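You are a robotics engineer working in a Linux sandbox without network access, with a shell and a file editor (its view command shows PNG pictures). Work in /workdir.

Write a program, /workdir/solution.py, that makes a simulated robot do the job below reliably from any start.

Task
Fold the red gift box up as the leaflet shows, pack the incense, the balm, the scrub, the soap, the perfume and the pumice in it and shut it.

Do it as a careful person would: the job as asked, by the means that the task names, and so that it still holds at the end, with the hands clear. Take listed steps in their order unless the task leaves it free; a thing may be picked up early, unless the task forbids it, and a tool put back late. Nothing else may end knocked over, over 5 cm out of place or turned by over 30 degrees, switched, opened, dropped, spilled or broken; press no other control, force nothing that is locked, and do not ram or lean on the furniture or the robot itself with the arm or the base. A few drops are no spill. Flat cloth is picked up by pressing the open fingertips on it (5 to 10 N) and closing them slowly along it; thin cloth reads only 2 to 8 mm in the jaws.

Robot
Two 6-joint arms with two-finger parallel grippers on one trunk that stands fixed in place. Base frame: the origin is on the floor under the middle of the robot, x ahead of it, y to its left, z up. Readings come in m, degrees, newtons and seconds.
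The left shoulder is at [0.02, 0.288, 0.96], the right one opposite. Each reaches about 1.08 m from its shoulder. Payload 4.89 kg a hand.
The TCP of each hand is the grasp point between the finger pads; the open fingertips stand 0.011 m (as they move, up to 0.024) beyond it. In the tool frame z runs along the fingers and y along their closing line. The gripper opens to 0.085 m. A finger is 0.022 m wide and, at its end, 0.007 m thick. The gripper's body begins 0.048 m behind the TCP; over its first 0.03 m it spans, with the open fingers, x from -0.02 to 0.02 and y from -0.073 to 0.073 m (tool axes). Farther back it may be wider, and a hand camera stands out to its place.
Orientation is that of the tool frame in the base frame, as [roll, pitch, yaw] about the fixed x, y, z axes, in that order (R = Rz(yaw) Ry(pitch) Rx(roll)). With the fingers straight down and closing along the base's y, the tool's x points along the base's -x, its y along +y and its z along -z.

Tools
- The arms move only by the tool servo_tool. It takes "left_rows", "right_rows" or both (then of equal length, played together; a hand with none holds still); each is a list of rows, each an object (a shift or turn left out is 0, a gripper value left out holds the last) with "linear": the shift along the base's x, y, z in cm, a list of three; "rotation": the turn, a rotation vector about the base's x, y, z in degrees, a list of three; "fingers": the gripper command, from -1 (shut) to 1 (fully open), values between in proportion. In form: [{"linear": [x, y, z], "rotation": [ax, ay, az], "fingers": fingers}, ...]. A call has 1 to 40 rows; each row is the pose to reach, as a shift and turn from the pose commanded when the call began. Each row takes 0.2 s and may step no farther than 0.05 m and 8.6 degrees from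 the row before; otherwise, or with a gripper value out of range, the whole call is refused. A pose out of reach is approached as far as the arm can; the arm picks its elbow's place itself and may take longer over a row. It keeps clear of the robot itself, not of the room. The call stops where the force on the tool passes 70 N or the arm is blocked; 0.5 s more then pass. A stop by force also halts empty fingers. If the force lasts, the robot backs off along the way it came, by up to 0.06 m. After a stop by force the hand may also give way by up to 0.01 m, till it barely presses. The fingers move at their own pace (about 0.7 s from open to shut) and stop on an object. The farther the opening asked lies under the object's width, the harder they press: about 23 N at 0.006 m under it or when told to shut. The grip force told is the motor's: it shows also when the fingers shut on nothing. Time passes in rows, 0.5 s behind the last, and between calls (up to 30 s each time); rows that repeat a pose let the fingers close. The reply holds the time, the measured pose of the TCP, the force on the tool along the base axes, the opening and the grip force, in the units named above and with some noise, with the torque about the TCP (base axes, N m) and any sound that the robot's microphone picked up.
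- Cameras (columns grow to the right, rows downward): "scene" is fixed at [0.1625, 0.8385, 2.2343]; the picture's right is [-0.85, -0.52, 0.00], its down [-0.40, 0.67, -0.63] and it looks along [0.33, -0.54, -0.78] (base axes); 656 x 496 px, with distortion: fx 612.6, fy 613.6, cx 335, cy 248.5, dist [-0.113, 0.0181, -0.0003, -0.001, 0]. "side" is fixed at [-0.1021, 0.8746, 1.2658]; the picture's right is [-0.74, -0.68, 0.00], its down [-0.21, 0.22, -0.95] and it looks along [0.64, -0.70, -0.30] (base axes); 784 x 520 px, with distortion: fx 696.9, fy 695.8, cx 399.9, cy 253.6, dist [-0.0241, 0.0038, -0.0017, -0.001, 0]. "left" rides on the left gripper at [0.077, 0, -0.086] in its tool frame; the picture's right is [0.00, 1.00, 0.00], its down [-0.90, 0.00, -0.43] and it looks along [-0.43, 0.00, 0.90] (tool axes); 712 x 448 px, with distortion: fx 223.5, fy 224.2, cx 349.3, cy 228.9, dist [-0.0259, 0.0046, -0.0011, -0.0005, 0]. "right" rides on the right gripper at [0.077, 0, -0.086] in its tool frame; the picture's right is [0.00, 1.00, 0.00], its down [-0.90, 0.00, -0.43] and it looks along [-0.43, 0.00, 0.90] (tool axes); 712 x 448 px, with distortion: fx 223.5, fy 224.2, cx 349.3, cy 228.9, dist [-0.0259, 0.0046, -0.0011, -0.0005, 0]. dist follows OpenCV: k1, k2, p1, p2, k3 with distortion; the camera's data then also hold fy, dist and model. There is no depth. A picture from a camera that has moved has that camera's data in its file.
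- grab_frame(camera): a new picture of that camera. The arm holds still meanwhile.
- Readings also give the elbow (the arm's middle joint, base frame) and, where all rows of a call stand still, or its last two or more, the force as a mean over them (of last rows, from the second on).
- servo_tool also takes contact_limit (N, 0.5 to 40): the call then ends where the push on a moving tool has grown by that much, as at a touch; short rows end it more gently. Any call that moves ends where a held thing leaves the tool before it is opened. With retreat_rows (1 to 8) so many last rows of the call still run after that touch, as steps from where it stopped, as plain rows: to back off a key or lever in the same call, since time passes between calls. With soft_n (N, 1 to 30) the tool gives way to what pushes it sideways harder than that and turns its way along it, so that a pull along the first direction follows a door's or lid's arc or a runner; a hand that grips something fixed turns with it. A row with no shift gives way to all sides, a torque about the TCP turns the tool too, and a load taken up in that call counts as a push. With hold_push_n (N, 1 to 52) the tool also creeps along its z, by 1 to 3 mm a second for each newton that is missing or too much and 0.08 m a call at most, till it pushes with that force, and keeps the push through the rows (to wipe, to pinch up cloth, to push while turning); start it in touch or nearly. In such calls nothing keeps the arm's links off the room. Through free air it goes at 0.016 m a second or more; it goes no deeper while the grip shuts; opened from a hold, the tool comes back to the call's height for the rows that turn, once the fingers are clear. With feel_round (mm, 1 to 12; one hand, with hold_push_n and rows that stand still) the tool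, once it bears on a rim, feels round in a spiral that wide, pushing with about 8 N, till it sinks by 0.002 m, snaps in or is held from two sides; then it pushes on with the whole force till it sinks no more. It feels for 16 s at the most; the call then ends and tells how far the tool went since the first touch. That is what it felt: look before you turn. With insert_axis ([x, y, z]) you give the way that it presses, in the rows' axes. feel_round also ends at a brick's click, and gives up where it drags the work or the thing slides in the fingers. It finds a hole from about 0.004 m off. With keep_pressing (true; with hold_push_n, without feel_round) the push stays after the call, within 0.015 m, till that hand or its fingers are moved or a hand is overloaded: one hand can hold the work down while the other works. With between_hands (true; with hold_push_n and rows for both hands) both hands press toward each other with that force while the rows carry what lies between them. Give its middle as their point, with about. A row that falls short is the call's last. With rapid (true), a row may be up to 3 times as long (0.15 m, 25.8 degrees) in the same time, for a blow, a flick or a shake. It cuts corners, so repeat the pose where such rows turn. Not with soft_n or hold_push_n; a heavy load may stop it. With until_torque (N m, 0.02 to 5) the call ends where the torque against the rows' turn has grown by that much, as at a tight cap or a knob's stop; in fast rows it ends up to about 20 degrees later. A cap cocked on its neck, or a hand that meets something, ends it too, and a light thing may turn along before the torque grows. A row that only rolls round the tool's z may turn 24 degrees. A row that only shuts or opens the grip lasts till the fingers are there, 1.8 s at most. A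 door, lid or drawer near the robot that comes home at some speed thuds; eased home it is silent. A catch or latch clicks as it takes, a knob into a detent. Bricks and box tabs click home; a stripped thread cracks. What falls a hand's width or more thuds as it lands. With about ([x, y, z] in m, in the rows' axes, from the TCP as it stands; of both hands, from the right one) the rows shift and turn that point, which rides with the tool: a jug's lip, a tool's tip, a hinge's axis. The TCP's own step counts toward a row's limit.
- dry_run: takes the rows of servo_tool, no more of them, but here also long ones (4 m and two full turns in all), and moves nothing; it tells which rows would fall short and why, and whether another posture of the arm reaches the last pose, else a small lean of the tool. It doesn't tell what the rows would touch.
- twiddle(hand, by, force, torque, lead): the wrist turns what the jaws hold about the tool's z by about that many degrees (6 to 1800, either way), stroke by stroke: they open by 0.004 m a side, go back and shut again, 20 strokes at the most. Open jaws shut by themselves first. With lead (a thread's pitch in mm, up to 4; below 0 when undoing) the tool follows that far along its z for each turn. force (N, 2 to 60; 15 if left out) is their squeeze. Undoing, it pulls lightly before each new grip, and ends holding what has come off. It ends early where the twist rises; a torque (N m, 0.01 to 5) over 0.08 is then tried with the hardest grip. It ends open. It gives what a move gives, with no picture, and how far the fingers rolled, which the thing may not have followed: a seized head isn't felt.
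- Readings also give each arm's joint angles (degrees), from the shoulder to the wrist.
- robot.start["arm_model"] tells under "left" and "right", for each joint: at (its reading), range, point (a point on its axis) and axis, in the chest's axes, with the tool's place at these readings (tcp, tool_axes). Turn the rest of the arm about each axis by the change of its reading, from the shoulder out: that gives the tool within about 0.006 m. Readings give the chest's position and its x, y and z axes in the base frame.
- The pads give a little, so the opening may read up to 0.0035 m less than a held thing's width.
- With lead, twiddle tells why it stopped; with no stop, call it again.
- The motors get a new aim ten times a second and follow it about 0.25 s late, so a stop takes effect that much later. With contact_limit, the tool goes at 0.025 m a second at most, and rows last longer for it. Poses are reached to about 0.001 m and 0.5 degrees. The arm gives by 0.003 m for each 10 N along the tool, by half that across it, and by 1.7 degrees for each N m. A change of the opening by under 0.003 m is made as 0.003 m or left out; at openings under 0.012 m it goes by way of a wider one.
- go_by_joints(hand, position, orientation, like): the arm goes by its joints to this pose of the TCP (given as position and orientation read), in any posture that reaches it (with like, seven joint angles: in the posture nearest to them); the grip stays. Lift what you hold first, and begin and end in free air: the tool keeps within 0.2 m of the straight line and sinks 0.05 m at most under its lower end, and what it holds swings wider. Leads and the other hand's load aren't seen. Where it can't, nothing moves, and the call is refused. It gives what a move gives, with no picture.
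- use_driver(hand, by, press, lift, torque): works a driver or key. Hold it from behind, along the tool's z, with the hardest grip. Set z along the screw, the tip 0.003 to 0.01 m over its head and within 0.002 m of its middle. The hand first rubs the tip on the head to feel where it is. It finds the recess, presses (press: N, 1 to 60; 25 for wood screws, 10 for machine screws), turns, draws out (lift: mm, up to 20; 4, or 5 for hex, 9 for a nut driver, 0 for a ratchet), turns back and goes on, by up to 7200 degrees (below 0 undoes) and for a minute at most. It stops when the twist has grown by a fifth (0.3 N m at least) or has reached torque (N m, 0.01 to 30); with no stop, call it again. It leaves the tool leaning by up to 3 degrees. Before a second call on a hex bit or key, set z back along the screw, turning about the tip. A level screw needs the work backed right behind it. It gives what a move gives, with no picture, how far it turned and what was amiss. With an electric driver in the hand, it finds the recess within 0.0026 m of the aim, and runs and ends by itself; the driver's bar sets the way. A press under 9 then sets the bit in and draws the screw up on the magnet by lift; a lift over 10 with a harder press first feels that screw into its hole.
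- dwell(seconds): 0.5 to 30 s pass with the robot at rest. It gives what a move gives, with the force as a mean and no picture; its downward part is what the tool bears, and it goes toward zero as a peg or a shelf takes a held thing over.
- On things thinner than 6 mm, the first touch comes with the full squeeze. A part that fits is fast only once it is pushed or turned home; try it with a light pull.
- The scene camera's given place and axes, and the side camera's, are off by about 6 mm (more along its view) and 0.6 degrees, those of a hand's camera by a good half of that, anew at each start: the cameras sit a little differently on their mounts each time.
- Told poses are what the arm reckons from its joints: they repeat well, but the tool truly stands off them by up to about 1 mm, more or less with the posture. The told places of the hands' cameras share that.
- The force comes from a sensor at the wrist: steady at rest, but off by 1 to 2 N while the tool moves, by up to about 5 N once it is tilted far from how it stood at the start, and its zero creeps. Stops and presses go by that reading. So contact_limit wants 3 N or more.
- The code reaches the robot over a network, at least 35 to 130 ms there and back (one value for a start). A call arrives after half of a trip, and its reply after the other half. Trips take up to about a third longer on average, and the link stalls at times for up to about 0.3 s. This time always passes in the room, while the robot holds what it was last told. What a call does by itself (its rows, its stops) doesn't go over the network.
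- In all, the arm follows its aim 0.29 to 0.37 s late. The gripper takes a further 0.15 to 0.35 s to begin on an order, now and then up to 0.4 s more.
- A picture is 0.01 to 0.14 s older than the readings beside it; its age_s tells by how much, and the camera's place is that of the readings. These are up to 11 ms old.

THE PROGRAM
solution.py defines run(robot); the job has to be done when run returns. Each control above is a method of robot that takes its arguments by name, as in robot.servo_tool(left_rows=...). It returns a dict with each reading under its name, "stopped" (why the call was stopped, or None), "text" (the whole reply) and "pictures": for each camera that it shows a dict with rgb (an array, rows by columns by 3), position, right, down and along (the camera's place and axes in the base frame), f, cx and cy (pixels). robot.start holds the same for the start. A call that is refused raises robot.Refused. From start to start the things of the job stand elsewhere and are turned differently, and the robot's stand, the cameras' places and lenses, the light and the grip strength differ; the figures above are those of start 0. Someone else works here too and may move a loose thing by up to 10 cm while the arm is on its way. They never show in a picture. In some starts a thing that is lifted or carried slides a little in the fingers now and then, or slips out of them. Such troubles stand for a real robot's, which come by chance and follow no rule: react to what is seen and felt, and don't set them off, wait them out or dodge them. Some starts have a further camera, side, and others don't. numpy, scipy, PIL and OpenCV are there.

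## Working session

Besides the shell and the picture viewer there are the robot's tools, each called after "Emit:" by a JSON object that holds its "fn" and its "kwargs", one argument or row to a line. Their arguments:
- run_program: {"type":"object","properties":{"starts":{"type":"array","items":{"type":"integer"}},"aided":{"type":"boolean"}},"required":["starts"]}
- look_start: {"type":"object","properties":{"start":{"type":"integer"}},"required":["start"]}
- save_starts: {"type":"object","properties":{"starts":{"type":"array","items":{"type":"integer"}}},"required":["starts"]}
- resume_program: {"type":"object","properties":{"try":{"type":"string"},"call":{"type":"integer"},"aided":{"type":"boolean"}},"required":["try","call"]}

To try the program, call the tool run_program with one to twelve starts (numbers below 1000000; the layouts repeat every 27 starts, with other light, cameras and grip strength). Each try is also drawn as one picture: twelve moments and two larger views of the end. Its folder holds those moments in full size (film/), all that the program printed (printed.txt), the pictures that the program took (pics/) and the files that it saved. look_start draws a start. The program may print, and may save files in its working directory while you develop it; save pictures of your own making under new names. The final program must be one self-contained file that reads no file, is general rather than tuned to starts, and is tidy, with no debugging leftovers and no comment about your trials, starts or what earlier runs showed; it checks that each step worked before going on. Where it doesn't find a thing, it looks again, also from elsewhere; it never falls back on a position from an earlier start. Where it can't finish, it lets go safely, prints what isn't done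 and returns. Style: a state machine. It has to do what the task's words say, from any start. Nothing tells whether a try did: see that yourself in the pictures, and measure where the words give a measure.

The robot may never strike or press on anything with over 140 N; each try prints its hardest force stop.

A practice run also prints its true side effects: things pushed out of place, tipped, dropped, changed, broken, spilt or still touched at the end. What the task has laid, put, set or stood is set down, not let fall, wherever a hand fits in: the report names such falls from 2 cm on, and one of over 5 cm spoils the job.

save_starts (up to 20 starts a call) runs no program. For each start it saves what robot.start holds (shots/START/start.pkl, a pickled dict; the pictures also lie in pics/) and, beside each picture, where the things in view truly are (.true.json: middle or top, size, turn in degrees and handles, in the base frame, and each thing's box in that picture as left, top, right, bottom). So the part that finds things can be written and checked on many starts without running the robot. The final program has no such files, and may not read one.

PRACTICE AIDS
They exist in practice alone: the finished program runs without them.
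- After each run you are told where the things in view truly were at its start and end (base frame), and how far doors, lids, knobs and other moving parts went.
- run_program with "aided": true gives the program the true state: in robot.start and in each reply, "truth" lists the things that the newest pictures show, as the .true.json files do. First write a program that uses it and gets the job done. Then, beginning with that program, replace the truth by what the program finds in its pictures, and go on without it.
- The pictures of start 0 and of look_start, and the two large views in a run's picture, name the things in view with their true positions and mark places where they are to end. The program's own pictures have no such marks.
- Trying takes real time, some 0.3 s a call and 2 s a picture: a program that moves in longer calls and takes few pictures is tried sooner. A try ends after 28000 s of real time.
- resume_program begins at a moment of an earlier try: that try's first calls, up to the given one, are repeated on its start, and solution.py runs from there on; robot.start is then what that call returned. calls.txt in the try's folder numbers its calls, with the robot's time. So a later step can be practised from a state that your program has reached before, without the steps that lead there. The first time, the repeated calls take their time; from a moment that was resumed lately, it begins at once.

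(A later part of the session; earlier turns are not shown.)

```bash
cd /workdir && cat src/d_vision.py src/e_scene.py
```

```text
RED_RATIO = 1.8  # red over green, between the card's and the table's


def sample(image, pixels, outside=0):
    x, y = (np.ascontiguousarray(pixels[..., i], np.float32) for i in (0, 1))
    return cv2.remap(image, x, y, cv2.INTER_LINEAR, borderValue=outside)


class View:
    """A picture and its camera. `mounts` holds how each camera truly sits: a turn and a shift in its own axes."""

    def __init__(self, camera, picture, opening, mounts):
        self.camera, self.mounts = camera, mounts
        self.position = np.array(picture["position"])
        self.axes = np.column_stack([picture[key] for key in ("right", "down", "along")])
        self.focal = np.array([picture["f"], picture.get("fy", picture["f"])])
        self.centre = np.array([picture["cx"], picture["cy"]])
        self.distortion = picture.get("dist", np.zeros(5))
        self.rgb = cv2.GaussianBlur(picture["rgb"].astype(np.float32), (0, 0), 0.8) + 2
        y, x = (np.indices(self.rgb.shape[:2]).T - self.centre[::-1]).T / self.focal[0]
        fingers = (y > 0.135) & (np.abs(x) < (opening / 2 + 0.013) / 0.12 + 1.9 * (y - 0.135)) if camera in HANDS else y > 9
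        self.seen = np.float32(~fingers)
        r, g, b = self.rgb.transpose(2, 0, 1)
        red = (r > RED_RATIO * g) & (g < 1.6 * b) & (r > 20)
        bright = g > 0.3 * np.percentile(g, 80)
        self.evidence = np.where(red, 1, -np.float32(bright)) * self.seen

    def eye(self):
        return self.position + self.axes @ self.mounts[self.camera][3:]

    def project(self, points):
        """Pixels of points; those far outside the picture are kept on their side of it."""
        local = (points - self.eye()) @ self.axes @ Rotation.from_rotvec(self.mounts[self.camera][:3]).as_matrix()
        depth = np.maximum(local[..., 2], np.linalg.norm(local[..., :2], axis=-1) * (0.3 if self.camera in HANDS else 0.8))
        x, y = local[..., 0] / depth, local[..., 1] / depth
        k1, k2, p1, p2, k3 = self.distortion
        r2 = x * x + y * y
        radial = 1 + r2 * (k1 + r2 * (k2 + r2 * k3))
        bent = [x * radial + 2 * p1 * x * y + p2 * (r2 + 2 * x * x), y * radial + 2 * p2 * x * y + p1 * (r2 + 2 * y * y)]
        return np.stack(bent, axis=-1) * self.focal + self.centre

    def silhouette(self, corners):
        mask = np.zeros(self.seen.shape, np.uint8)
        pixels = np.int32(16 * self.project(np.vstack(corners)))
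        for panel in np.split(pixels, np.cumsum([len(points) for points in corners])[:-1]):
            cv2.fillConvexPoly(mask, cv2.convexHull(panel), 1, shift=4)
        return mask

    def outline_matches(self, box, reach):
        """The model's edge points on its silhouette, their outward normals, and where red ends along these."""
        turns, points = box.placements()[0][EDGE_PANEL], box.edges()
        face, rim = (np.einsum("nij,nj->ni", turns, normals) for normals in (EDGE_FACE, EDGE_RIM))
        sight = points - self.eye()
        index = np.flatnonzero(np.sum(face * sight, axis=1) * np.sum(rim * sight, axis=1) < 0)
        pixels, along, outward = (self.project((points + 0.001 * by)[index]) for by in (0, np.cross(face, rim), face + rim))
        normals = (along - pixels)[:, ::-1] * (1, -1)
        normals *= (np.sign(np.sum(normals * (outward - pixels), axis=1)) / np.linalg.norm(normals, axis=1))[:, None]
        ray = lambda start, offsets: start[:, None] + normals[:, None] * np.array(offsets)[:, None]
        offsets = np.arange(-reach, reach + 0.1, 0.5)
        red = sample(self.evidence, ray(pixels, offsets)) > 0.3
        ends = red[:, :-1] & ~red[:, 1:]
        end = pixels + normals * offsets[1:][np.argmin(np.where(ends, np.abs(offsets[1:]), 1e3), axis=1)][:, None]
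        good = ends.any(axis=1) & (sample(self.evidence, ray(end, [-3, 4, 6])) * (1, -1, -1) > 0.9).all(axis=1)
        good &= ~sample(self.silhouette(box.corners()), ray(pixels, [3, 5])).any(axis=1)
        green = sample(self.rgb[..., 1], ray(end, np.arange(-3.25, 4.5, 0.5)))
        dark = np.clip((green[:, -1:] - green) / np.maximum(green[:, -1:] - green[:, :1], 1), 0, 1)
        found = end + normals * (0.5 * dark.sum(axis=1, keepdims=True) - 3.5)
        return index[good], normals[good], found[good]


def overlap(box, views):
    """Red pixels under the model's silhouette, less the plainly not red ones."""
    corners = box.corners()
    return sum(np.sum(view.evidence * view.silhouette(corners)) for view in views)


def climb(box, views, strides, halvings):
    """Move the model by ever shorter strides while it covers the red better."""
    best = overlap(box, views)
    for scale in 0.5 ** np.arange(halvings):
        moved = True
        while moved:
            moved = False
            for key, sign in itertools.product(strides, (1, -1)):
                trial = box.changed({key: sign * scale * strides[key]})
                score = overlap(trial, views)
                if score > best:
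                    box, best, moved = trial, score, True
    return box


def fit_outline(box, views, spreads, cameras=()):
    """Fit the model's outline to the pictures, and with it the mounts of the cameras named.

    `spreads` tells what may change and by about how much. Returns the box and the number of edge points that agree."""
    mounts, start = views[0].mounts, box
    scale = np.r_[list(spreads.values()), np.tile([0.007] * 3 + [0.004] * 3, len(cameras)), 0.5]

    def apply(x):
        values = x * scale
        mounts.update(zip(cameras, values[len(spreads):-1].reshape(-1, 6)))
        return start.changed(dict(zip(spreads, values))), values[-1]

    def misses(x):
        box, bleed = apply(x)
        points = box.edges()
        return np.concatenate([np.sum((view.project(points[index]) - found) * normals, axis=1) + bleed
                               for view, (index, normals, found) in zip(views, matches)])

    x = np.zeros(len(scale))
    for reach in (12, 6, 3, 2):
        matches = [view.outline_matches(apply(x)[0], reach) for view in views]
        x = least_squares(lambda x: np.r_[misses(x), 0.5 * x], x, loss="cauchy", f_scale=reach / 4, max_nfev=12).x
    return apply(x)[0], int(np.sum(np.abs(misses(x)) < 1.0))


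class Grid:
    """A level patch of the room, seen from above: rows run along x, columns along y."""

    def __init__(self, low, high, cell):
        self.cell = cell
        self.xy = np.stack(np.meshgrid(*(np.arange(a, b, cell) for a, b in zip(low, high)), indexing="ij"), axis=-1)

    def pixels(self, view, z):
        return view.project(np.dstack([self.xy, np.full(self.xy.shape[:2], z)]))


def find_blank(views, table):
    """The flat blank, from the largest red patch on the table."""
    grid = Grid((0.4, -0.8), (1.3, 0.8), 0.005)
    red = sum(sample(view.evidence, grid.pixels(view, table)) for view in views) > 0.5
    count, labels, stats, _ = cv2.connectedComponentsWithStats(np.uint8(red))
    if count < 2:
        raise Trouble("the blank is not in sight")
    patch = grid.xy[labels == 1 + np.argmax(stats[1:, cv2.CC_STAT_AREA])]
    length = np.linalg.eigh(np.cov(patch.T))[1][:, 1]
    trials = []
    for way in (length, -length):
        box = Box(np.r_[patch.mean(axis=0) - 0.055 * way, table], np.degrees(np.arctan2(way[1], way[0])))
        box = climb(box, views, {"x": 0.02, "y": 0.02, "z": 0.02, "heading": 6}, 3)
        trials.append(fit_outline(box, views, {"x": 0.02, "y": 0.02, "z": 0.02, "heading": 5}))
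    box, agreeing = max(trials, key=lambda trial: trial[1])
    if agreeing < 80:
        raise Trouble("the red patch doesn't look like the blank")
    return box


class Table:
    """The table top: its height, its front edge's x and its two ends' y."""

    def __init__(self, views, box):
        self.z = box.origin[2]
        grid = Grid((0.4, -1.0), (1.0, 1.0), 0.002)
        x, y = grid.xy[:, 0, 0], grid.xy[0, :, 1]
        plans = [np.where(sample(view.seen * (cv2.dilate(view.evidence, np.ones((9, 9))) < 0.5), grid.pixels(view, self.z))[..., None] > 0.99,
                          np.log(sample(view.rgb, grid.pixels(view, self.z)) + 1), np.nan) for view in views]
        inside = x < box.origin[0] - 0.05
        self.edge = self.first_step([plan[inside][::-1, np.abs(y) < 0.45] for plan in plans], x[inside][::-1])
        self.ends = []
        for sign in (-1, 1):
            outer = np.flatnonzero(sign * y > 0.4)[::sign]
            self.ends.append(self.first_step([plan[x > self.edge + 0.01][:, outer].swapaxes(0, 1) for plan in plans], y[outer]))

    @staticmethod
    def first_step(plans, places):
        """Where, going through the rows, the colour first changes along nearly a whole row."""
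        change = np.linalg.norm(np.concatenate([plan[6:] - plan[:-6] for plan in plans], axis=1), axis=2)
        strength = np.array([np.nanpercentile(row, 20) if np.isfinite(row).sum() > 120 else 0 for row in change])
        first = np.flatnonzero(strength > 0.08)
        if not len(first):
            raise Trouble("the table's edge is not in sight")
        near = slice(first[0], first[0] + 8)
        return np.average(places[3:-3][near], weights=strength[near] ** 3)


Kind = namedtuple("Kind", "length width height hue")  # hue: log red/green and log blue/green against the table's
KINDS = {"incense": Kind(0.045, 0.045, 0.022, None),
         "balm": Kind(0.045, 0.045, 0.022, (-0.35, -0.07)),
         "scrub": Kind(0.045, 0.045, 0.022, (0.04, -0.56)),
         "soap": Kind(0.052, 0.036, 0.020, (0.29, 0.16)),
         "perfume": Kind(0.058, 0.028, 0.022, (0.07, 0.44)),
         "pumice": Kind(0.050, 0.034, 0.019, (-0.05, 0.09))}
Item = namedtuple("Item", "name p yaw score")  # p: the middle of its underside; yaw: of its length


def is_tin(name):
    return KINDS[name].length == KINDS[name].width


class Colours:
    """Which pixels of a view have an item's colour, a label's, or that of the bare table or the card."""

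    def __init__(self, view, table, box):
        self.view = view
        log = np.log(view.rgb)
        hue = log[..., [0, 2]] - log[..., 1:2]
        top = Grid((table.edge, table.ends[0]), (table.edge + 0.4, table.ends[1]), 0.004).pixels(view, table.z)
        plain = sample(hue, top)[sample(view.evidence, top) < -0.99]
        hue -= np.median(plain, axis=0) if len(plain) else 0
        near = np.float32((np.abs(hue).max(axis=2) < 0.07) & (view.evidence < 0))[..., None]
        hue -= cv2.blur(hue * near, (101, 101)) / (cv2.blur(near, (101, 101))[..., None] + 0.02)
        around = cv2.morphologyEx(cv2.medianBlur(np.uint8(view.rgb[..., 0].clip(0, 255)), 5), cv2.MORPH_CLOSE, np.ones((91, 91)))
        dark = view.rgb[..., 0] < 0.5 * around
        card = (view.evidence > 0) & (cv2.dilate(view.silhouette(box.corners()), np.ones((15, 15))) > 0)
        self.masks = {"incense": dark & (np.abs(hue).max(axis=2) < 0.25)}
        for name, kind in list(KINDS.items())[1:]:
            size, (a, b) = np.linalg.norm(kind.hue), unit(kind.hue)
            toward, aside = hue @ (a, b), np.abs(hue @ (-b, a))
            self.masks[name] = (toward > 0.5 * size) & (toward < 1.8 * size + 0.05) & (aside < 0.05 + 0.2 * toward)
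        self.masks["table"] = (np.abs(hue).max(axis=2) < 0.15) & ~self.masks["pumice"]
        self.masks["bare"] = self.masks["table"] | card
        self.dark = dark

    def plan(self, mask, grid, z):
        """A mask laid on a level; NaN where the camera doesn't see."""
        pixels = grid.pixels(self.view, z)
        return np.where(sample(self.view.seen, pixels) > 0.99, sample(np.float32(mask), pixels), np.nan)

    def match(self, name, grid, z, yaws):
        """How well the item's top and the bare ground around it match, for each yaw and cell."""
        kind, masks = KINDS[name], self.masks
        body, top = (np.nan_to_num(self.plan(mask, grid, z + kind.height)) for mask in (masks[name], masks[name] | masks["pumice"]))
        lettering = np.ones((int(0.0025 / grid.cell) * 2 + 1,) * 2)
        body, top = (cv2.morphologyEx(plan, cv2.MORPH_CLOSE, lettering) for plan in (body, top))
        ground = masks["bare"] & ~self.dark if name == "incense" else masks["bare"]
        bare = np.nan_to_num(np.fmax(self.plan(ground, grid, z), self.plan(ground, grid, z + kind.height)), nan=0.5)
        half = int(0.045 / grid.cell)
        x, y = np.mgrid[-half:half + 1, -half:half + 1] * grid.cell

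        def mean(image, depth):
            kernel = np.float32(np.clip(depth / grid.cell + 0.5, 0, 1))
            return cv2.filter2D(image, -1, kernel / kernel.sum(), borderType=cv2.BORDER_CONSTANT).clip(0, 1)

        scores = []
        for c, s in map(cs, yaws):
            along, across = np.abs(x * c + y * s), np.abs(y * c - x * s)
            depth = kind.width / 2 - np.hypot(x, y) if is_tin(name) else np.minimum(kind.length / 2 - along, kind.width / 2 - across)
            score = mean(bare, np.minimum(-depth, depth + 0.008)) ** 2
            if is_tin(name):
                score *= mean(body, depth)
            else:
                score *= mean(top, depth) * np.sqrt(mean(body, np.minimum(depth, across - 0.3 * kind.width)))
            scores.append(score)
        return np.array(scores)


def find_item(name, colours, low, high, z, taken=()):
    """The best match for an item between two corners, away from places that are taken. Steep views count most."""
    def within(grid, low, high):
        return ((grid.xy > low) & (grid.xy < high)).all(axis=2)

    grid, yaws = Grid(np.subtract(low, 0.045), np.add(high, 0.045), 0.002), [0] if is_tin(name) else np.arange(0, 180, 12)
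    scores, weights = [], []
    for seen in colours:
        down = seen.view.eye()[2] - z
        steep = down ** 2 / (down ** 2 + np.sum((grid.xy - seen.view.eye()[:2]) ** 2, axis=2))
        weights.append(steep ** 2 * (cv2.erode(sample(seen.view.seen, grid.pixels(seen.view, z + 0.02)), np.ones((15, 15))) > 0.99))
        scores.append(seen.match(name, grid, z, yaws))
    votes = [weight * cv2.dilate(score.max(axis=0), np.ones((7, 7))) for weight, score in zip(weights, scores)]
    total = sum(votes) / (sum(weights) + 0.02) * within(grid, low, high)
    for place in taken:
        total *= np.linalg.norm(grid.xy - place[:2], axis=2) > 0.027
    cell = np.unravel_index(np.argmax(total), total.shape)
    best = np.argmax([vote[cell] for vote in votes])
    near = scores[best] * within(grid, grid.xy[cell] - 0.007, grid.xy[cell] + 0.007)
    k, i, j = np.unravel_index(np.argmax(near), near.shape)
    place, yaws = grid.xy[i, j], [0] if is_tin(name) else yaws[k] + np.arange(-9, 10, 1.5)
    grid = Grid(place - 0.049, place + 0.049, 0.0007)
    near = colours[best].match(name, grid, z, yaws) * within(grid, place - 0.004, place + 0.004)
    k, i, j = np.unravel_index(np.argmax(near), near.shape)
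    return Item(name, np.r_[grid.xy[i, j], z], yaws[k], total[cell])


class Scene:
    """What the cameras have shown: the table, the box, the items and whatever else stands about."""

    def __init__(self, robot, arms):
        self.robot, self.arms = robot, arms
        self.mounts = {camera: np.zeros(6) for camera in HANDS + ("scene",)}
        self.table = self.box = self.clutter = None
        self.items = {}

    def view(self, camera):
        picture = self.robot.grab_frame(camera=camera)["pictures"][camera]
        return View(camera, picture, self.arms.measured(camera).w if camera in HANDS else 0.0, self.mounts)

    def track(self, views, doubted=()):
        """Find the box again, and the angles of panels that may be anywhere. Returns how far the box has moved."""
        def with_angles(box):
            for name in doubted:
                trials = [box.changed({name: angle - box.angles[name]}) for angle in range(0, 121, 8)]
                best = max(trials, key=lambda trial: overlap(trial, views))
                if overlap(best, views) > overlap(box, views) + 40:
                    box = best
            bent = {name: 4 for name, angle in box.angles.items() if angle > 5}
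            return fit_outline(box, views, {"x": 0.01, "y": 0.01, "heading": 2, **bent})

        before = self.box
        trials = [with_angles(box) for box in (before, climb(before, views, {"x": 0.02, "y": 0.02, "heading": 5}, 3))]
        box, agreeing = max(trials, key=lambda trial: trial[1])
        if agreeing < 25 * len(views):
            raise Trouble("the box's outline is not where the red is")
        self.box = box
        return max(np.linalg.norm(box.at(0, v) - before.at(0, v)) for v in (-FLOOR_V, FLAP_V))

    def level(self, point):
        """The height that an item at this place stands on."""
        u, v, _ = self.box.local(point)
        return self.table.z + CARD * (abs(u) < FLOOR_U and abs(v) < FLOOR_V)

    def find_items(self, views, names):
        """Look for items all over the table, the most striking colours first, and note what else stands there."""
        table = self.table
        colours = [Colours(view, table, self.box) for view in views]
        low, high = (table.edge, table.ends[0]), (table.edge + 0.6, table.ends[1])
        for name in names:
            self.items.pop(name, None)
        for name in sorted(names, key=lambda name: name in ("incense", "pumice")):
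            item = find_item(name, colours, low, high, table.z, [other.p for other in self.items.values()])
            if item.score < 0.3:
                raise Trouble("the %s is not in sight" % name)
            self.items[name] = item._replace(p=np.append(item.p[:2], self.level(item.p)))
        grid = Grid(low, high, 0.005)
        free = sum(np.nan_to_num(seen.plan(seen.masks["bare"] & ~seen.dark, grid, table.z)) for seen in colours if seen.view.camera in HANDS)
        taken = np.uint8(free < 0.5)
        for item in self.items.values():
            taken[np.linalg.norm(grid.xy - item.p[:2], axis=2) < 0.036] = 0
        self.clutter = grid.xy[cv2.morphologyEx(taken, cv2.MORPH_OPEN, np.ones((5, 5))) > 0]

    def sight(self, hand, name):
        """Find an item again with the camera of the hand that hovers over it; None if it isn't there."""
        item, colours = self.items[name], Colours(self.view(hand), self.table, self.box)
        others = [other.p for other in self.items.values() if other.name != name]
        for reach in (0.03, 0.13):
            found = find_item(name, [colours], item.p[:2] - reach, item.p[:2] + reach, item.p[2], others)
            if found.score > 0.5:
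                self.items[name] = found._replace(p=np.append(found.p[:2], self.level(found.p)))
                return self.items[name]
        return None

    def obstacles(self, without):
        """Points on everything but one item that a hand could run into."""
        edges = self.box.edges()
        points = [edges[edges[:, 2] > self.table.z + 0.006]]
        points += [item_rim(item) for item in self.items.values() if item.name != without]
        points += [np.c_[self.clutter, np.full(len(self.clutter), self.table.z + z)] for z in (0.015, 0.04, 0.07)]
        return np.vstack(points)


def item_rim(item):
    """Points round the top of an item."""
    kind, (c, s) = KINDS[item.name], cs(np.arange(0, 360, 7.5))
    rim = np.c_[c, s] if is_tin(item.name) else np.clip(np.sqrt(2) * np.c_[c, s], -1, 1)
    return item.p + np.c_[rim * (kind.length / 2, kind.width / 2), np.full(len(c), kind.height)] @ turn(UP, item.yaw).T
```

```bash
cd /workdir && cat src/f_fold.py
```

```text
class Flap:
    """A panel that is swung up about its crease by the sides of the fingers."""

    def __init__(self, hinge, out, length, along, camera, opening=0.05):
        self.hinge, self.out, self.length, self.along, self.camera = hinge, out, length, along, camera
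        self.opening = opening

    def contact(self, angle, press, depth, lean=0.0):
        """Where a fingertip's leading corner goes: (outward, up) from the crease."""
        c, s = cs(angle)
        edge = np.array([self.length * c + CARD / 2 * s, self.length * s - CARD / 2 * c])
        c, s = cs(max(90 - lean, angle))
        return edge - depth * np.array([c, s]) + press * np.array([-s, c])

    def pose(self, first, second, lean=0.0):
        """The pose that puts the two fingers at their contacts."""
        half = self.along * (self.opening + PAD) / 2
        a = self.hinge + half + self.out * first[0] + UP * first[1]
        b = self.hinge - half + self.out * second[0] + UP * second[1]
        c, s = cs(lean)
        across = unit(np.cross(b - a, UP * c + self.out * s))
        across *= np.sign(across @ self.out)
        down = np.cross(across, unit(b - a))
        R = tool_axes(down * -np.sign(down[2]), across * np.sign(self.camera @ self.out))
        return tips_at((a + b) / 2 + across * HALF_FINGER, R, self.opening)

    def both(self, angle, press, depth, lean=0.0):
        point = self.contact(angle, press, depth, lean)
        return self.pose(point, point, lean)


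class Folder:
    """The hands' work on the card. `front` is the hand at the front wall's end of the blank, `back` that at the lid's."""

    def __init__(self, arms, scene):
        self.arms, self.scene = arms, scene

    box = property(lambda self: self.scene.box)
    front = property(lambda self: "left" if self.box.V[1] < 0 else "right")
    back = property(lambda self: "right" if self.box.V[1] < 0 else "left")

    def safe_level(self):
        return max(self.box.edges()[:, 2].max() + 0.055, self.box.origin[2] + 0.12)

    def over(self, hand, pose):
        self.arms.arrive(hand, *self.arms.way_over(hand, pose, self.safe_level()))

    def views_from(self, poses):
        self.arms.move_both({hand: self.arms.way_over(hand, pose, self.safe_level()) for hand, pose in poses.items()}, rest=3)
        for hand in poses:
            self.arms.sync(hand)
        return [self.scene.view(hand) for hand in poses]

    def lookout(self, hand, spin=0.0, u=0.0, z=0.17):
        """A pose from which a hand's camera sees its end of the box."""
        box, sv = self.box, 1 if hand == self.back else -1
        z = max(z, self.safe_level() - box.origin[2] + 0.015 * sv)
        c, s = cs(spin)
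        return Pose(box.at(u, 0.065 + 0.205 * sv, z), tool_axes(-UP, sv * box.V * c + box.U * s), 0.0)

    def press(self, hand, force, stiffness):
        if not self.arms.touch(hand, -0.016 * UP):
            raise Trouble("the %s hand found nothing to press on" % hand)
        self.arms.lean_on(hand, -UP, force, stiffness, 0.006)
        self.arms.pressing[hand] = self.arms.aim[hand]

    def hold(self, hand, u, v, force=25, toward=0.0, lean=26.0):
        """Pin the card to the table with shut fingers that lean away from the other hand."""
        box, (c, s), (tc, ts) = self.box, cs(lean), cs(toward)
        along = box.V * (1 if hand == self.back else -1)
        away = along * tc + box.U * ts
        R = tool_axes(-UP * c - away * s, box.U * tc - along * ts)
        self.over(hand, tips_at(box.at(u, v, CARD + 0.008) + (UP * s - away * c) * PAD, R, 0.0))
        self.press(hand, force, 2100)
        self.confirm(hand)

    def confirm(self, holder):
        """With the box held, the free hand's camera tells exactly where it lies."""
        hand = self.front if holder == self.back else self.back
        if self.scene.track([self.scene.view(hand)]) > 0.012:
            raise Trouble("the box has moved")

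    def let_go(self, hand):
        self.arms.pressing.pop(hand, None)
        self.arms.arrive(hand, shifted(self.arms.aim[hand], 0.03 * UP), step=0.015)

    def feel_table(self):
        """The table's height, by a touch on the floor panel."""
        arms, box, hand = self.arms, self.box, self.back
        c, s = cs(12)
        self.over(hand, tips_at(box.at(0.03, 0.03, 0.035), tool_axes(-UP * c + AHEAD * s, -AHEAD), 0.0))
        if not arms.touch(hand, -0.06 * UP):
            raise Trouble("the table was not felt")
        arms.arrive(hand, shifted(arms.aim[hand], 0.002 * UP))
        z = tips_of(arms.aim[hand])[2] - HALF_FINGER * s - arms.lean_on(hand, -UP, 6, 3000, 0.006) - CARD
        self.let_go(hand)
        return z

    def drag(self, goal):
        """Slide the box toward a place with fingertips pressed on it. They slip a little, so they go farther."""
        box, arms, table = self.box, self.arms, self.scene.table
        spots = {self.front: [(u, v) for v in (-0.11, -0.06, -0.02) for u in (0, 0.035, 0.07) if v > -0.03 or box.angles["front wall"] < 5],
                 self.back: [(u, v) for v in (0.24, 0.20) for u in (0, -0.035, 0.035)]}
        opening, camera = 0.0, box.U
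        if box.angles["back wall"] > 5:
            spots, opening = {self.front: [(0, 0.02), (-0.035, 0.02)]}, 0.06
        for hand in spots:
            poses = [tips_at(box.at(u, v, CARD + 0.008), tool_axes(-UP, camera), opening) for u, v in spots[hand]]
            poses = [pose for pose in poses if pose.p[0] > table.edge + 0.015 and arms.reaches(hand, pose, table.ends)]
            if not poses:
                raise Trouble("the %s hand can't reach the box" % hand)
            self.over(hand, poses[0])
            self.press(hand, 9 + 50 * opening, 3300)
        shift, spin = 1.15 * (goal.origin - box.origin), 1.15 * (goal.heading - box.heading)
        way = np.linalg.norm(shift) + 0.25 * abs(np.radians(spin))

        def carried(pose, t):
            R = turn(UP, t * spin)
            return Pose(box.origin + t * shift + R @ (pose.p - box.origin), R @ pose.R, opening)

        arms.pressing.clear()
        arms.move_both({hand: [carried(arms.aim[hand], t) for t in steps(0, 1, 0.012 / max(way, 0.024))] for hand in spots}, rest=1)
        arms.move_both({hand: [shifted(arms.aim[hand], z * UP) for z in (0.005, 0.02, 0.05)] for hand in spots})
        self.scene.box = Box(goal.origin, goal.heading, box.angles)

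    def lift_flat(self, hand, flap, press):
        """Lift a flap off the table: one finger raises its edge by friction, the other slips below it. Returns its angle."""
        arms = self.arms
        above = flap.pose(flap.contact(0, -0.007, -0.006), flap.contact(0, -0.013, -0.006))
        self.over(hand, above)
        arms.move(hand, shifted(above, -0.0055 * UP), rest=3)
        lower = 0.0005 - arms.lean_on(hand, -UP, 5, 3300, 0.005)
        if lower > 0.002:
            raise Trouble("the %s hand came down on something" % hand)
        beside = shifted(above, (lower - 0.0057) * UP)
        arms.move(hand, beside, shifted(beside, -0.005 * flap.out), rest=3)
        outward = 0.002 - arms.lean_on(hand, -flap.out, 8, 3300, 0.010)
        flap.hinge = flap.hinge + UP * lower + flap.out * outward
        lift = np.degrees(0.0062 / flap.length)

        def edge(angle, by):
            return flap.contact(angle, by, 0)

        arms.move(hand, *[flap.pose(edge(angle, press), edge(0, press - 0.006)) for angle in np.array([0, 0, 1, 2, 3]) * lift / 3], rest=2)
        path = [flap.pose(edge(lift, press), edge(0, by)) for by in steps(press - 0.006, press, 0.002)]
        path += [flap.pose(edge(lift, by), edge(0, press)) for by in steps(press, press - 0.006, 0.002)]
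        for angle in steps(lift, 4 * lift, lift / 2):
            lag = 0.006 * (4 - angle / lift) / 3
            path.append(flap.pose(flap.contact(angle, press - lag, 0.006 - lag), flap.contact(angle, press, 0.006)))
        arms.move(hand, *path, rest=2)
        return 4 * lift

    def swing(self, hand, flap, start, goal, press, depth=0.006, lean=(0, 0, 0)):
        """Push a flap round to an angle, and follow it as it springs back."""
        def pose(angle, press):
            return flap.both(angle, press, np.interp(angle, [60, 100], [depth, 0.010]), np.interp(angle, [0, 100, 160], lean))

        size = np.degrees(0.005 / flap.length)
        self.arms.move(hand, *[pose(angle, np.interp(angle, [30, 60], [press, 0.002])) for angle in steps(start, goal, size)], rest=2)
        path = [pose(angle, 0) for angle in steps(goal, springs_back(goal) - 6, 2 * size)]
        self.arms.arrive(hand, *path, shifted(path[-1], 0.008 * flap.out + 0.015 * UP))

    def fold_flat(self, hand, flap, angle, goal, press):
        """Fold a flap that lies on the table, or stands at `angle` from an earlier fold."""
        if angle < 15:
            start = self.lift_flat(hand, flap, press)
        else:
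            start = angle - 15
            self.over(hand, flap.both(start, -0.003, 0.006))
        self.swing(hand, flap, start, goal, press)

    def fold_overhang(self, hand, flap, goal, lean=50, standoff=0.022):
        """Fold a flap that sticks out beyond the table's edge, from below."""
        below = flap.both(0, 0, 0.012, lean)
        self.over(hand, shifted(below, standoff * flap.out))
        self.arms.move(hand, below, step=0.008)
        self.swing(hand, flap, 0, goal, 0.001, 0.012, (lean, 25, 0))

    def fold_ear(self, hand, su, sv):
        """Shut fingers stand behind the ear and turn with it about its upright crease."""
        box, arms = self.box, self.arms
        c, s = cs(8)
        axis, inward = UP * c + su * box.U * s, UP * s - su * box.U * c
        hinge = box.at(su * FLOOR_U, sv * EAR_V, 0.007)

        def pose(angle):
            c, s = cs(angle)
            ear, behind = sv * box.V * c + inward * s, sv * box.V * s - inward * c
            R = tool_axes(-axis, behind + 0.25 * sv * box.V * (angle < 5))
            return tips_at(hinge + 0.036 * ear + (HALF_FINGER + CARD / 2) * behind, R, 0.0)

        self.over(hand, shifted(pose(0), 0.034 * su * box.U))
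        arms.move(hand, pose(0), step=0.008)
        arms.move(hand, *[pose(angle) for angle in steps(0, 170, 7.6)], rest=2)
        arms.move(hand, *[pose(angle) for angle in steps(170, 80, 7.6)])
        arms.arrive(hand, *[shifted(pose(80), 0.015 * sv * box.V + z * UP) for z in (0, 0.06)])

    def hold_side(self, hand):
        """Grip the far side upright, with the inner fingertip pressing on the floor panel."""
        box, arms = self.box, self.arms
        c, s = cs(25)
        R = turn(box.V, 2 * np.sign(np.cross(box.V, UP) @ box.U)) @ tool_axes(-UP * c - box.V * s, box.V)
        self.over(hand, tips_at(box.at(-FLOOR_U - 0.002, 0.02, CARD + 0.008 + HALF_FINGER * s), R, 0.055))
        arms.arrive(hand, tips_at(box.at(-FLOOR_U + 0.0005, 0.02, CARD + 0.008 + HALF_FINGER * s), R, 0.0))
        if not 0.001 < arms.measured(hand).w < 0.006:
            raise Trouble("the side is not between the fingers")
        arms.lean_on(hand, -UP, 16, 2500, 0.006)
        arms.pressing[hand] = arms.aim[hand]
        self.confirm(hand)

    def roll_front(self, hand):
        """Stand the front wall up, roll the inner wall over the ears, and pinch the two together."""
        box, arms, opening = self.box, self.arms, 0.042
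        wall = Flap(box.at(0.005, -FLOOR_V, CARD / 2), -box.V, WALL + WALL_TOP + INNER_WALL, box.U, -box.V, opening)
        top = Flap(wall.hinge + WALL * UP, -box.V, WALL_TOP + INNER_WALL, box.U, -box.V, opening)
        self.over(hand, wall.both(22, 0, 0.010))
        arms.move(hand, *[wall.both(angle, 0.001, 0.010) for angle in steps(22, 90, 4)], rest=2)
        arms.move(hand, *[top.both(angle, 0.002, 0.010) for angle in steps(90, 174, 5)], rest=2)
        start = arms.aim[hand]
        pivot = start.p + box.U * (opening + PAD) / 2 + 0.007 * box.V
        turns = [turn(np.cross(box.U, box.V), angle) for angle in steps(0, 90, 7.5)]
        arms.move(hand, *[Pose(pivot + R @ (start.p - pivot), R @ start.R, opening) for R in turns], rest=2)
        u = box.local(arms.aim[hand].p)[0]
        for outside, z, w in ((0.006, 0.012, opening), (0.002, 0.014, 0.030), (0.002, 0.016, 0.020), (0.002, 0.018, 0.011),
                              (-0.0034, 0.019, 0.0), (-0.0034, 0.014, 0.0)):
            arms.move(hand, tips_at(box.at(u, w / 2 - FLOOR_V - outside, z), arms.aim[hand].R, w), step=0.004, rest=4)
        if not 0.006 < arms.measured(hand).w < 0.013:
            raise Trouble("the double wall is not between the fingers")

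    def seat_tabs(self, hand, pincher):
        """Press the pinched wall down until its tabs are in the floor's slots."""
        box, arms = self.box, self.arms
        arms.pressing.pop(hand, None)
        arms.move(hand, shifted(arms.aim[hand], 0.006 * UP)._replace(w=0.03), rest=3)
        arms.arrive(hand, shifted(arms.aim[hand], 0.07 * UP))
        c, s = cs(25)
        ridge = tips_at(box.at(-0.075, -FLOOR_V + 0.007, 0.058), tool_axes(-UP * c - box.V * s, box.V), 0.0)
        arms.arrive(hand, shifted(ridge, 0.025 * UP), ridge)
        arms.clicks = 0
        for _ in range(4):
            arms.lean_on(hand, -UP, 10, 2500, 0.008)
        for _ in range(3):
            arms.move(pincher, shifted(arms.aim[pincher], -0.004 * UP), rest=3)
        arms.move(pincher, shifted(arms.aim[pincher], 0.012 * UP), rest=3)
        arms.grip(pincher, 0.02)
        arms.arrive(pincher, shifted(arms.aim[pincher], 0.08 * UP))
        arms.arrive(hand, shifted(arms.aim[hand], 0.05 * UP))

    def hold_rim(self, hand):
        box, (c, s) = self.box, cs(40)
        self.over(hand, tips_at(box.at(0.0, -FLOOR_V - 0.003, 0.062), tool_axes(-UP * c + box.V * s, -box.V), 0.0))
        self.press(hand, 20, 1800)
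        self.confirm(hand)

    def on_flap(self, ajar, bent):
        """The pose whose fingertip's corner lies on the lid's flap, for given angles of lid and flap."""
        box, (c, s), (fc, fs), (lc, ls) = self.box, cs(ajar), cs(bent - ajar), cs(10)
        v = FLOOR_V - (FLAP_V - LID_V) * c - 0.027 * fc - CARD / 2 * fs
        z = CARD / 2 + WALL + (FLAP_V - LID_V) * s - 0.027 * fs + CARD / 2 * fc
        R = tool_axes(-UP * lc + box.V * ls, -box.V)
        return tips_at(box.at(0, v, z) + HALF_FINGER * R[:, 0], R, 0.0)

    def shut_lid(self, hand, tucker):
        """One hand swings the lid over and then backs the box, while the other tucks the flap in and presses the lid flush."""
        box, arms = self.box, self.arms
        wall = Flap(box.at(0, FLOOR_V, CARD / 2), box.V, FLAP_V - FLOOR_V, box.U, box.V, 0.0)
        lid = Flap(wall.hinge + WALL * UP, box.V, FLAP_V - LID_V, box.U, box.V, 0.0)
        self.over(hand, shifted(wall.both(20, 0, 0.02, 25), 0.02 * box.V))
        arms.move(hand, *[wall.both(angle, 0, 0.02, 25) for angle in steps(20, 90, 4)], rest=2)
        arms.move(hand, *[lid.both(angle, 0, np.interp(angle, [110, 150], [0.02, 0.05]), 25) for angle in steps(90, 150, 3)], rest=2)
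        arms.pressing.clear()
        arms.move(tucker, shifted(arms.aim[tucker], 0.015 * UP), shifted(arms.aim[tucker], 0.02 * UP - 0.05 * box.V))
        above = self.on_flap(40, 55)
        arms.arrive(tucker, shifted(above, -0.06 * box.V), above)
        arms.move(tucker, *[self.on_flap(angle, 58) for angle in steps(40, 25, 3)], rest=2)
        R = arms.aim[hand].R
        behind = tips_at(box.at(0, FLOOR_V + CARD / 2, 0.042) + HALF_FINGER * R[:, 0], R, 0.0)
        arms.arrive(hand, shifted(arms.aim[hand], 0.015 * UP), shifted(behind, 0.03 * UP + 0.02 * box.V), shifted(behind, 0.01 * box.V))
        arms.move(hand, behind, step=0.004, rest=2)
        for ajar, bent in ((24, 70), (23, 82), (22, 94), (20, 104), (17, 106), (14, 104), (11, 99)):
            arms.move(tucker, self.on_flap(ajar, bent), step=0.004, rest=2)
            if np.linalg.norm(arms.force(tucker)) > 14:
                raise Trouble("the flap doesn't go in")
        arms.move(tucker, shifted(arms.aim[tucker], -0.012 * box.V + 0.004 * UP), step=0.004, rest=2)
        top = tips_at(box.at(0, -0.05, 0.095), tool_axes(-UP, -box.V), 0.0)
        arms.arrive(tucker, shifted(top, -0.05 * box.V), top)
        if arms.touch(tucker, (WALL + CARD - 0.095) * UP, limit=12):
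            raise Trouble("the lid doesn't go down")
        arms.move(hand, shifted(arms.aim[hand], 0.02 * box.V), shifted(arms.aim[hand], 0.05 * box.V + 0.1 * UP), rest=2)
        arms.arrive(tucker, shifted(arms.aim[tucker], 0.06 * UP), step=0.01)


def springs_back(angle):
    """About where a crease comes to rest after it was bent to an angle."""
    return 0.57 * (angle - 9)
```

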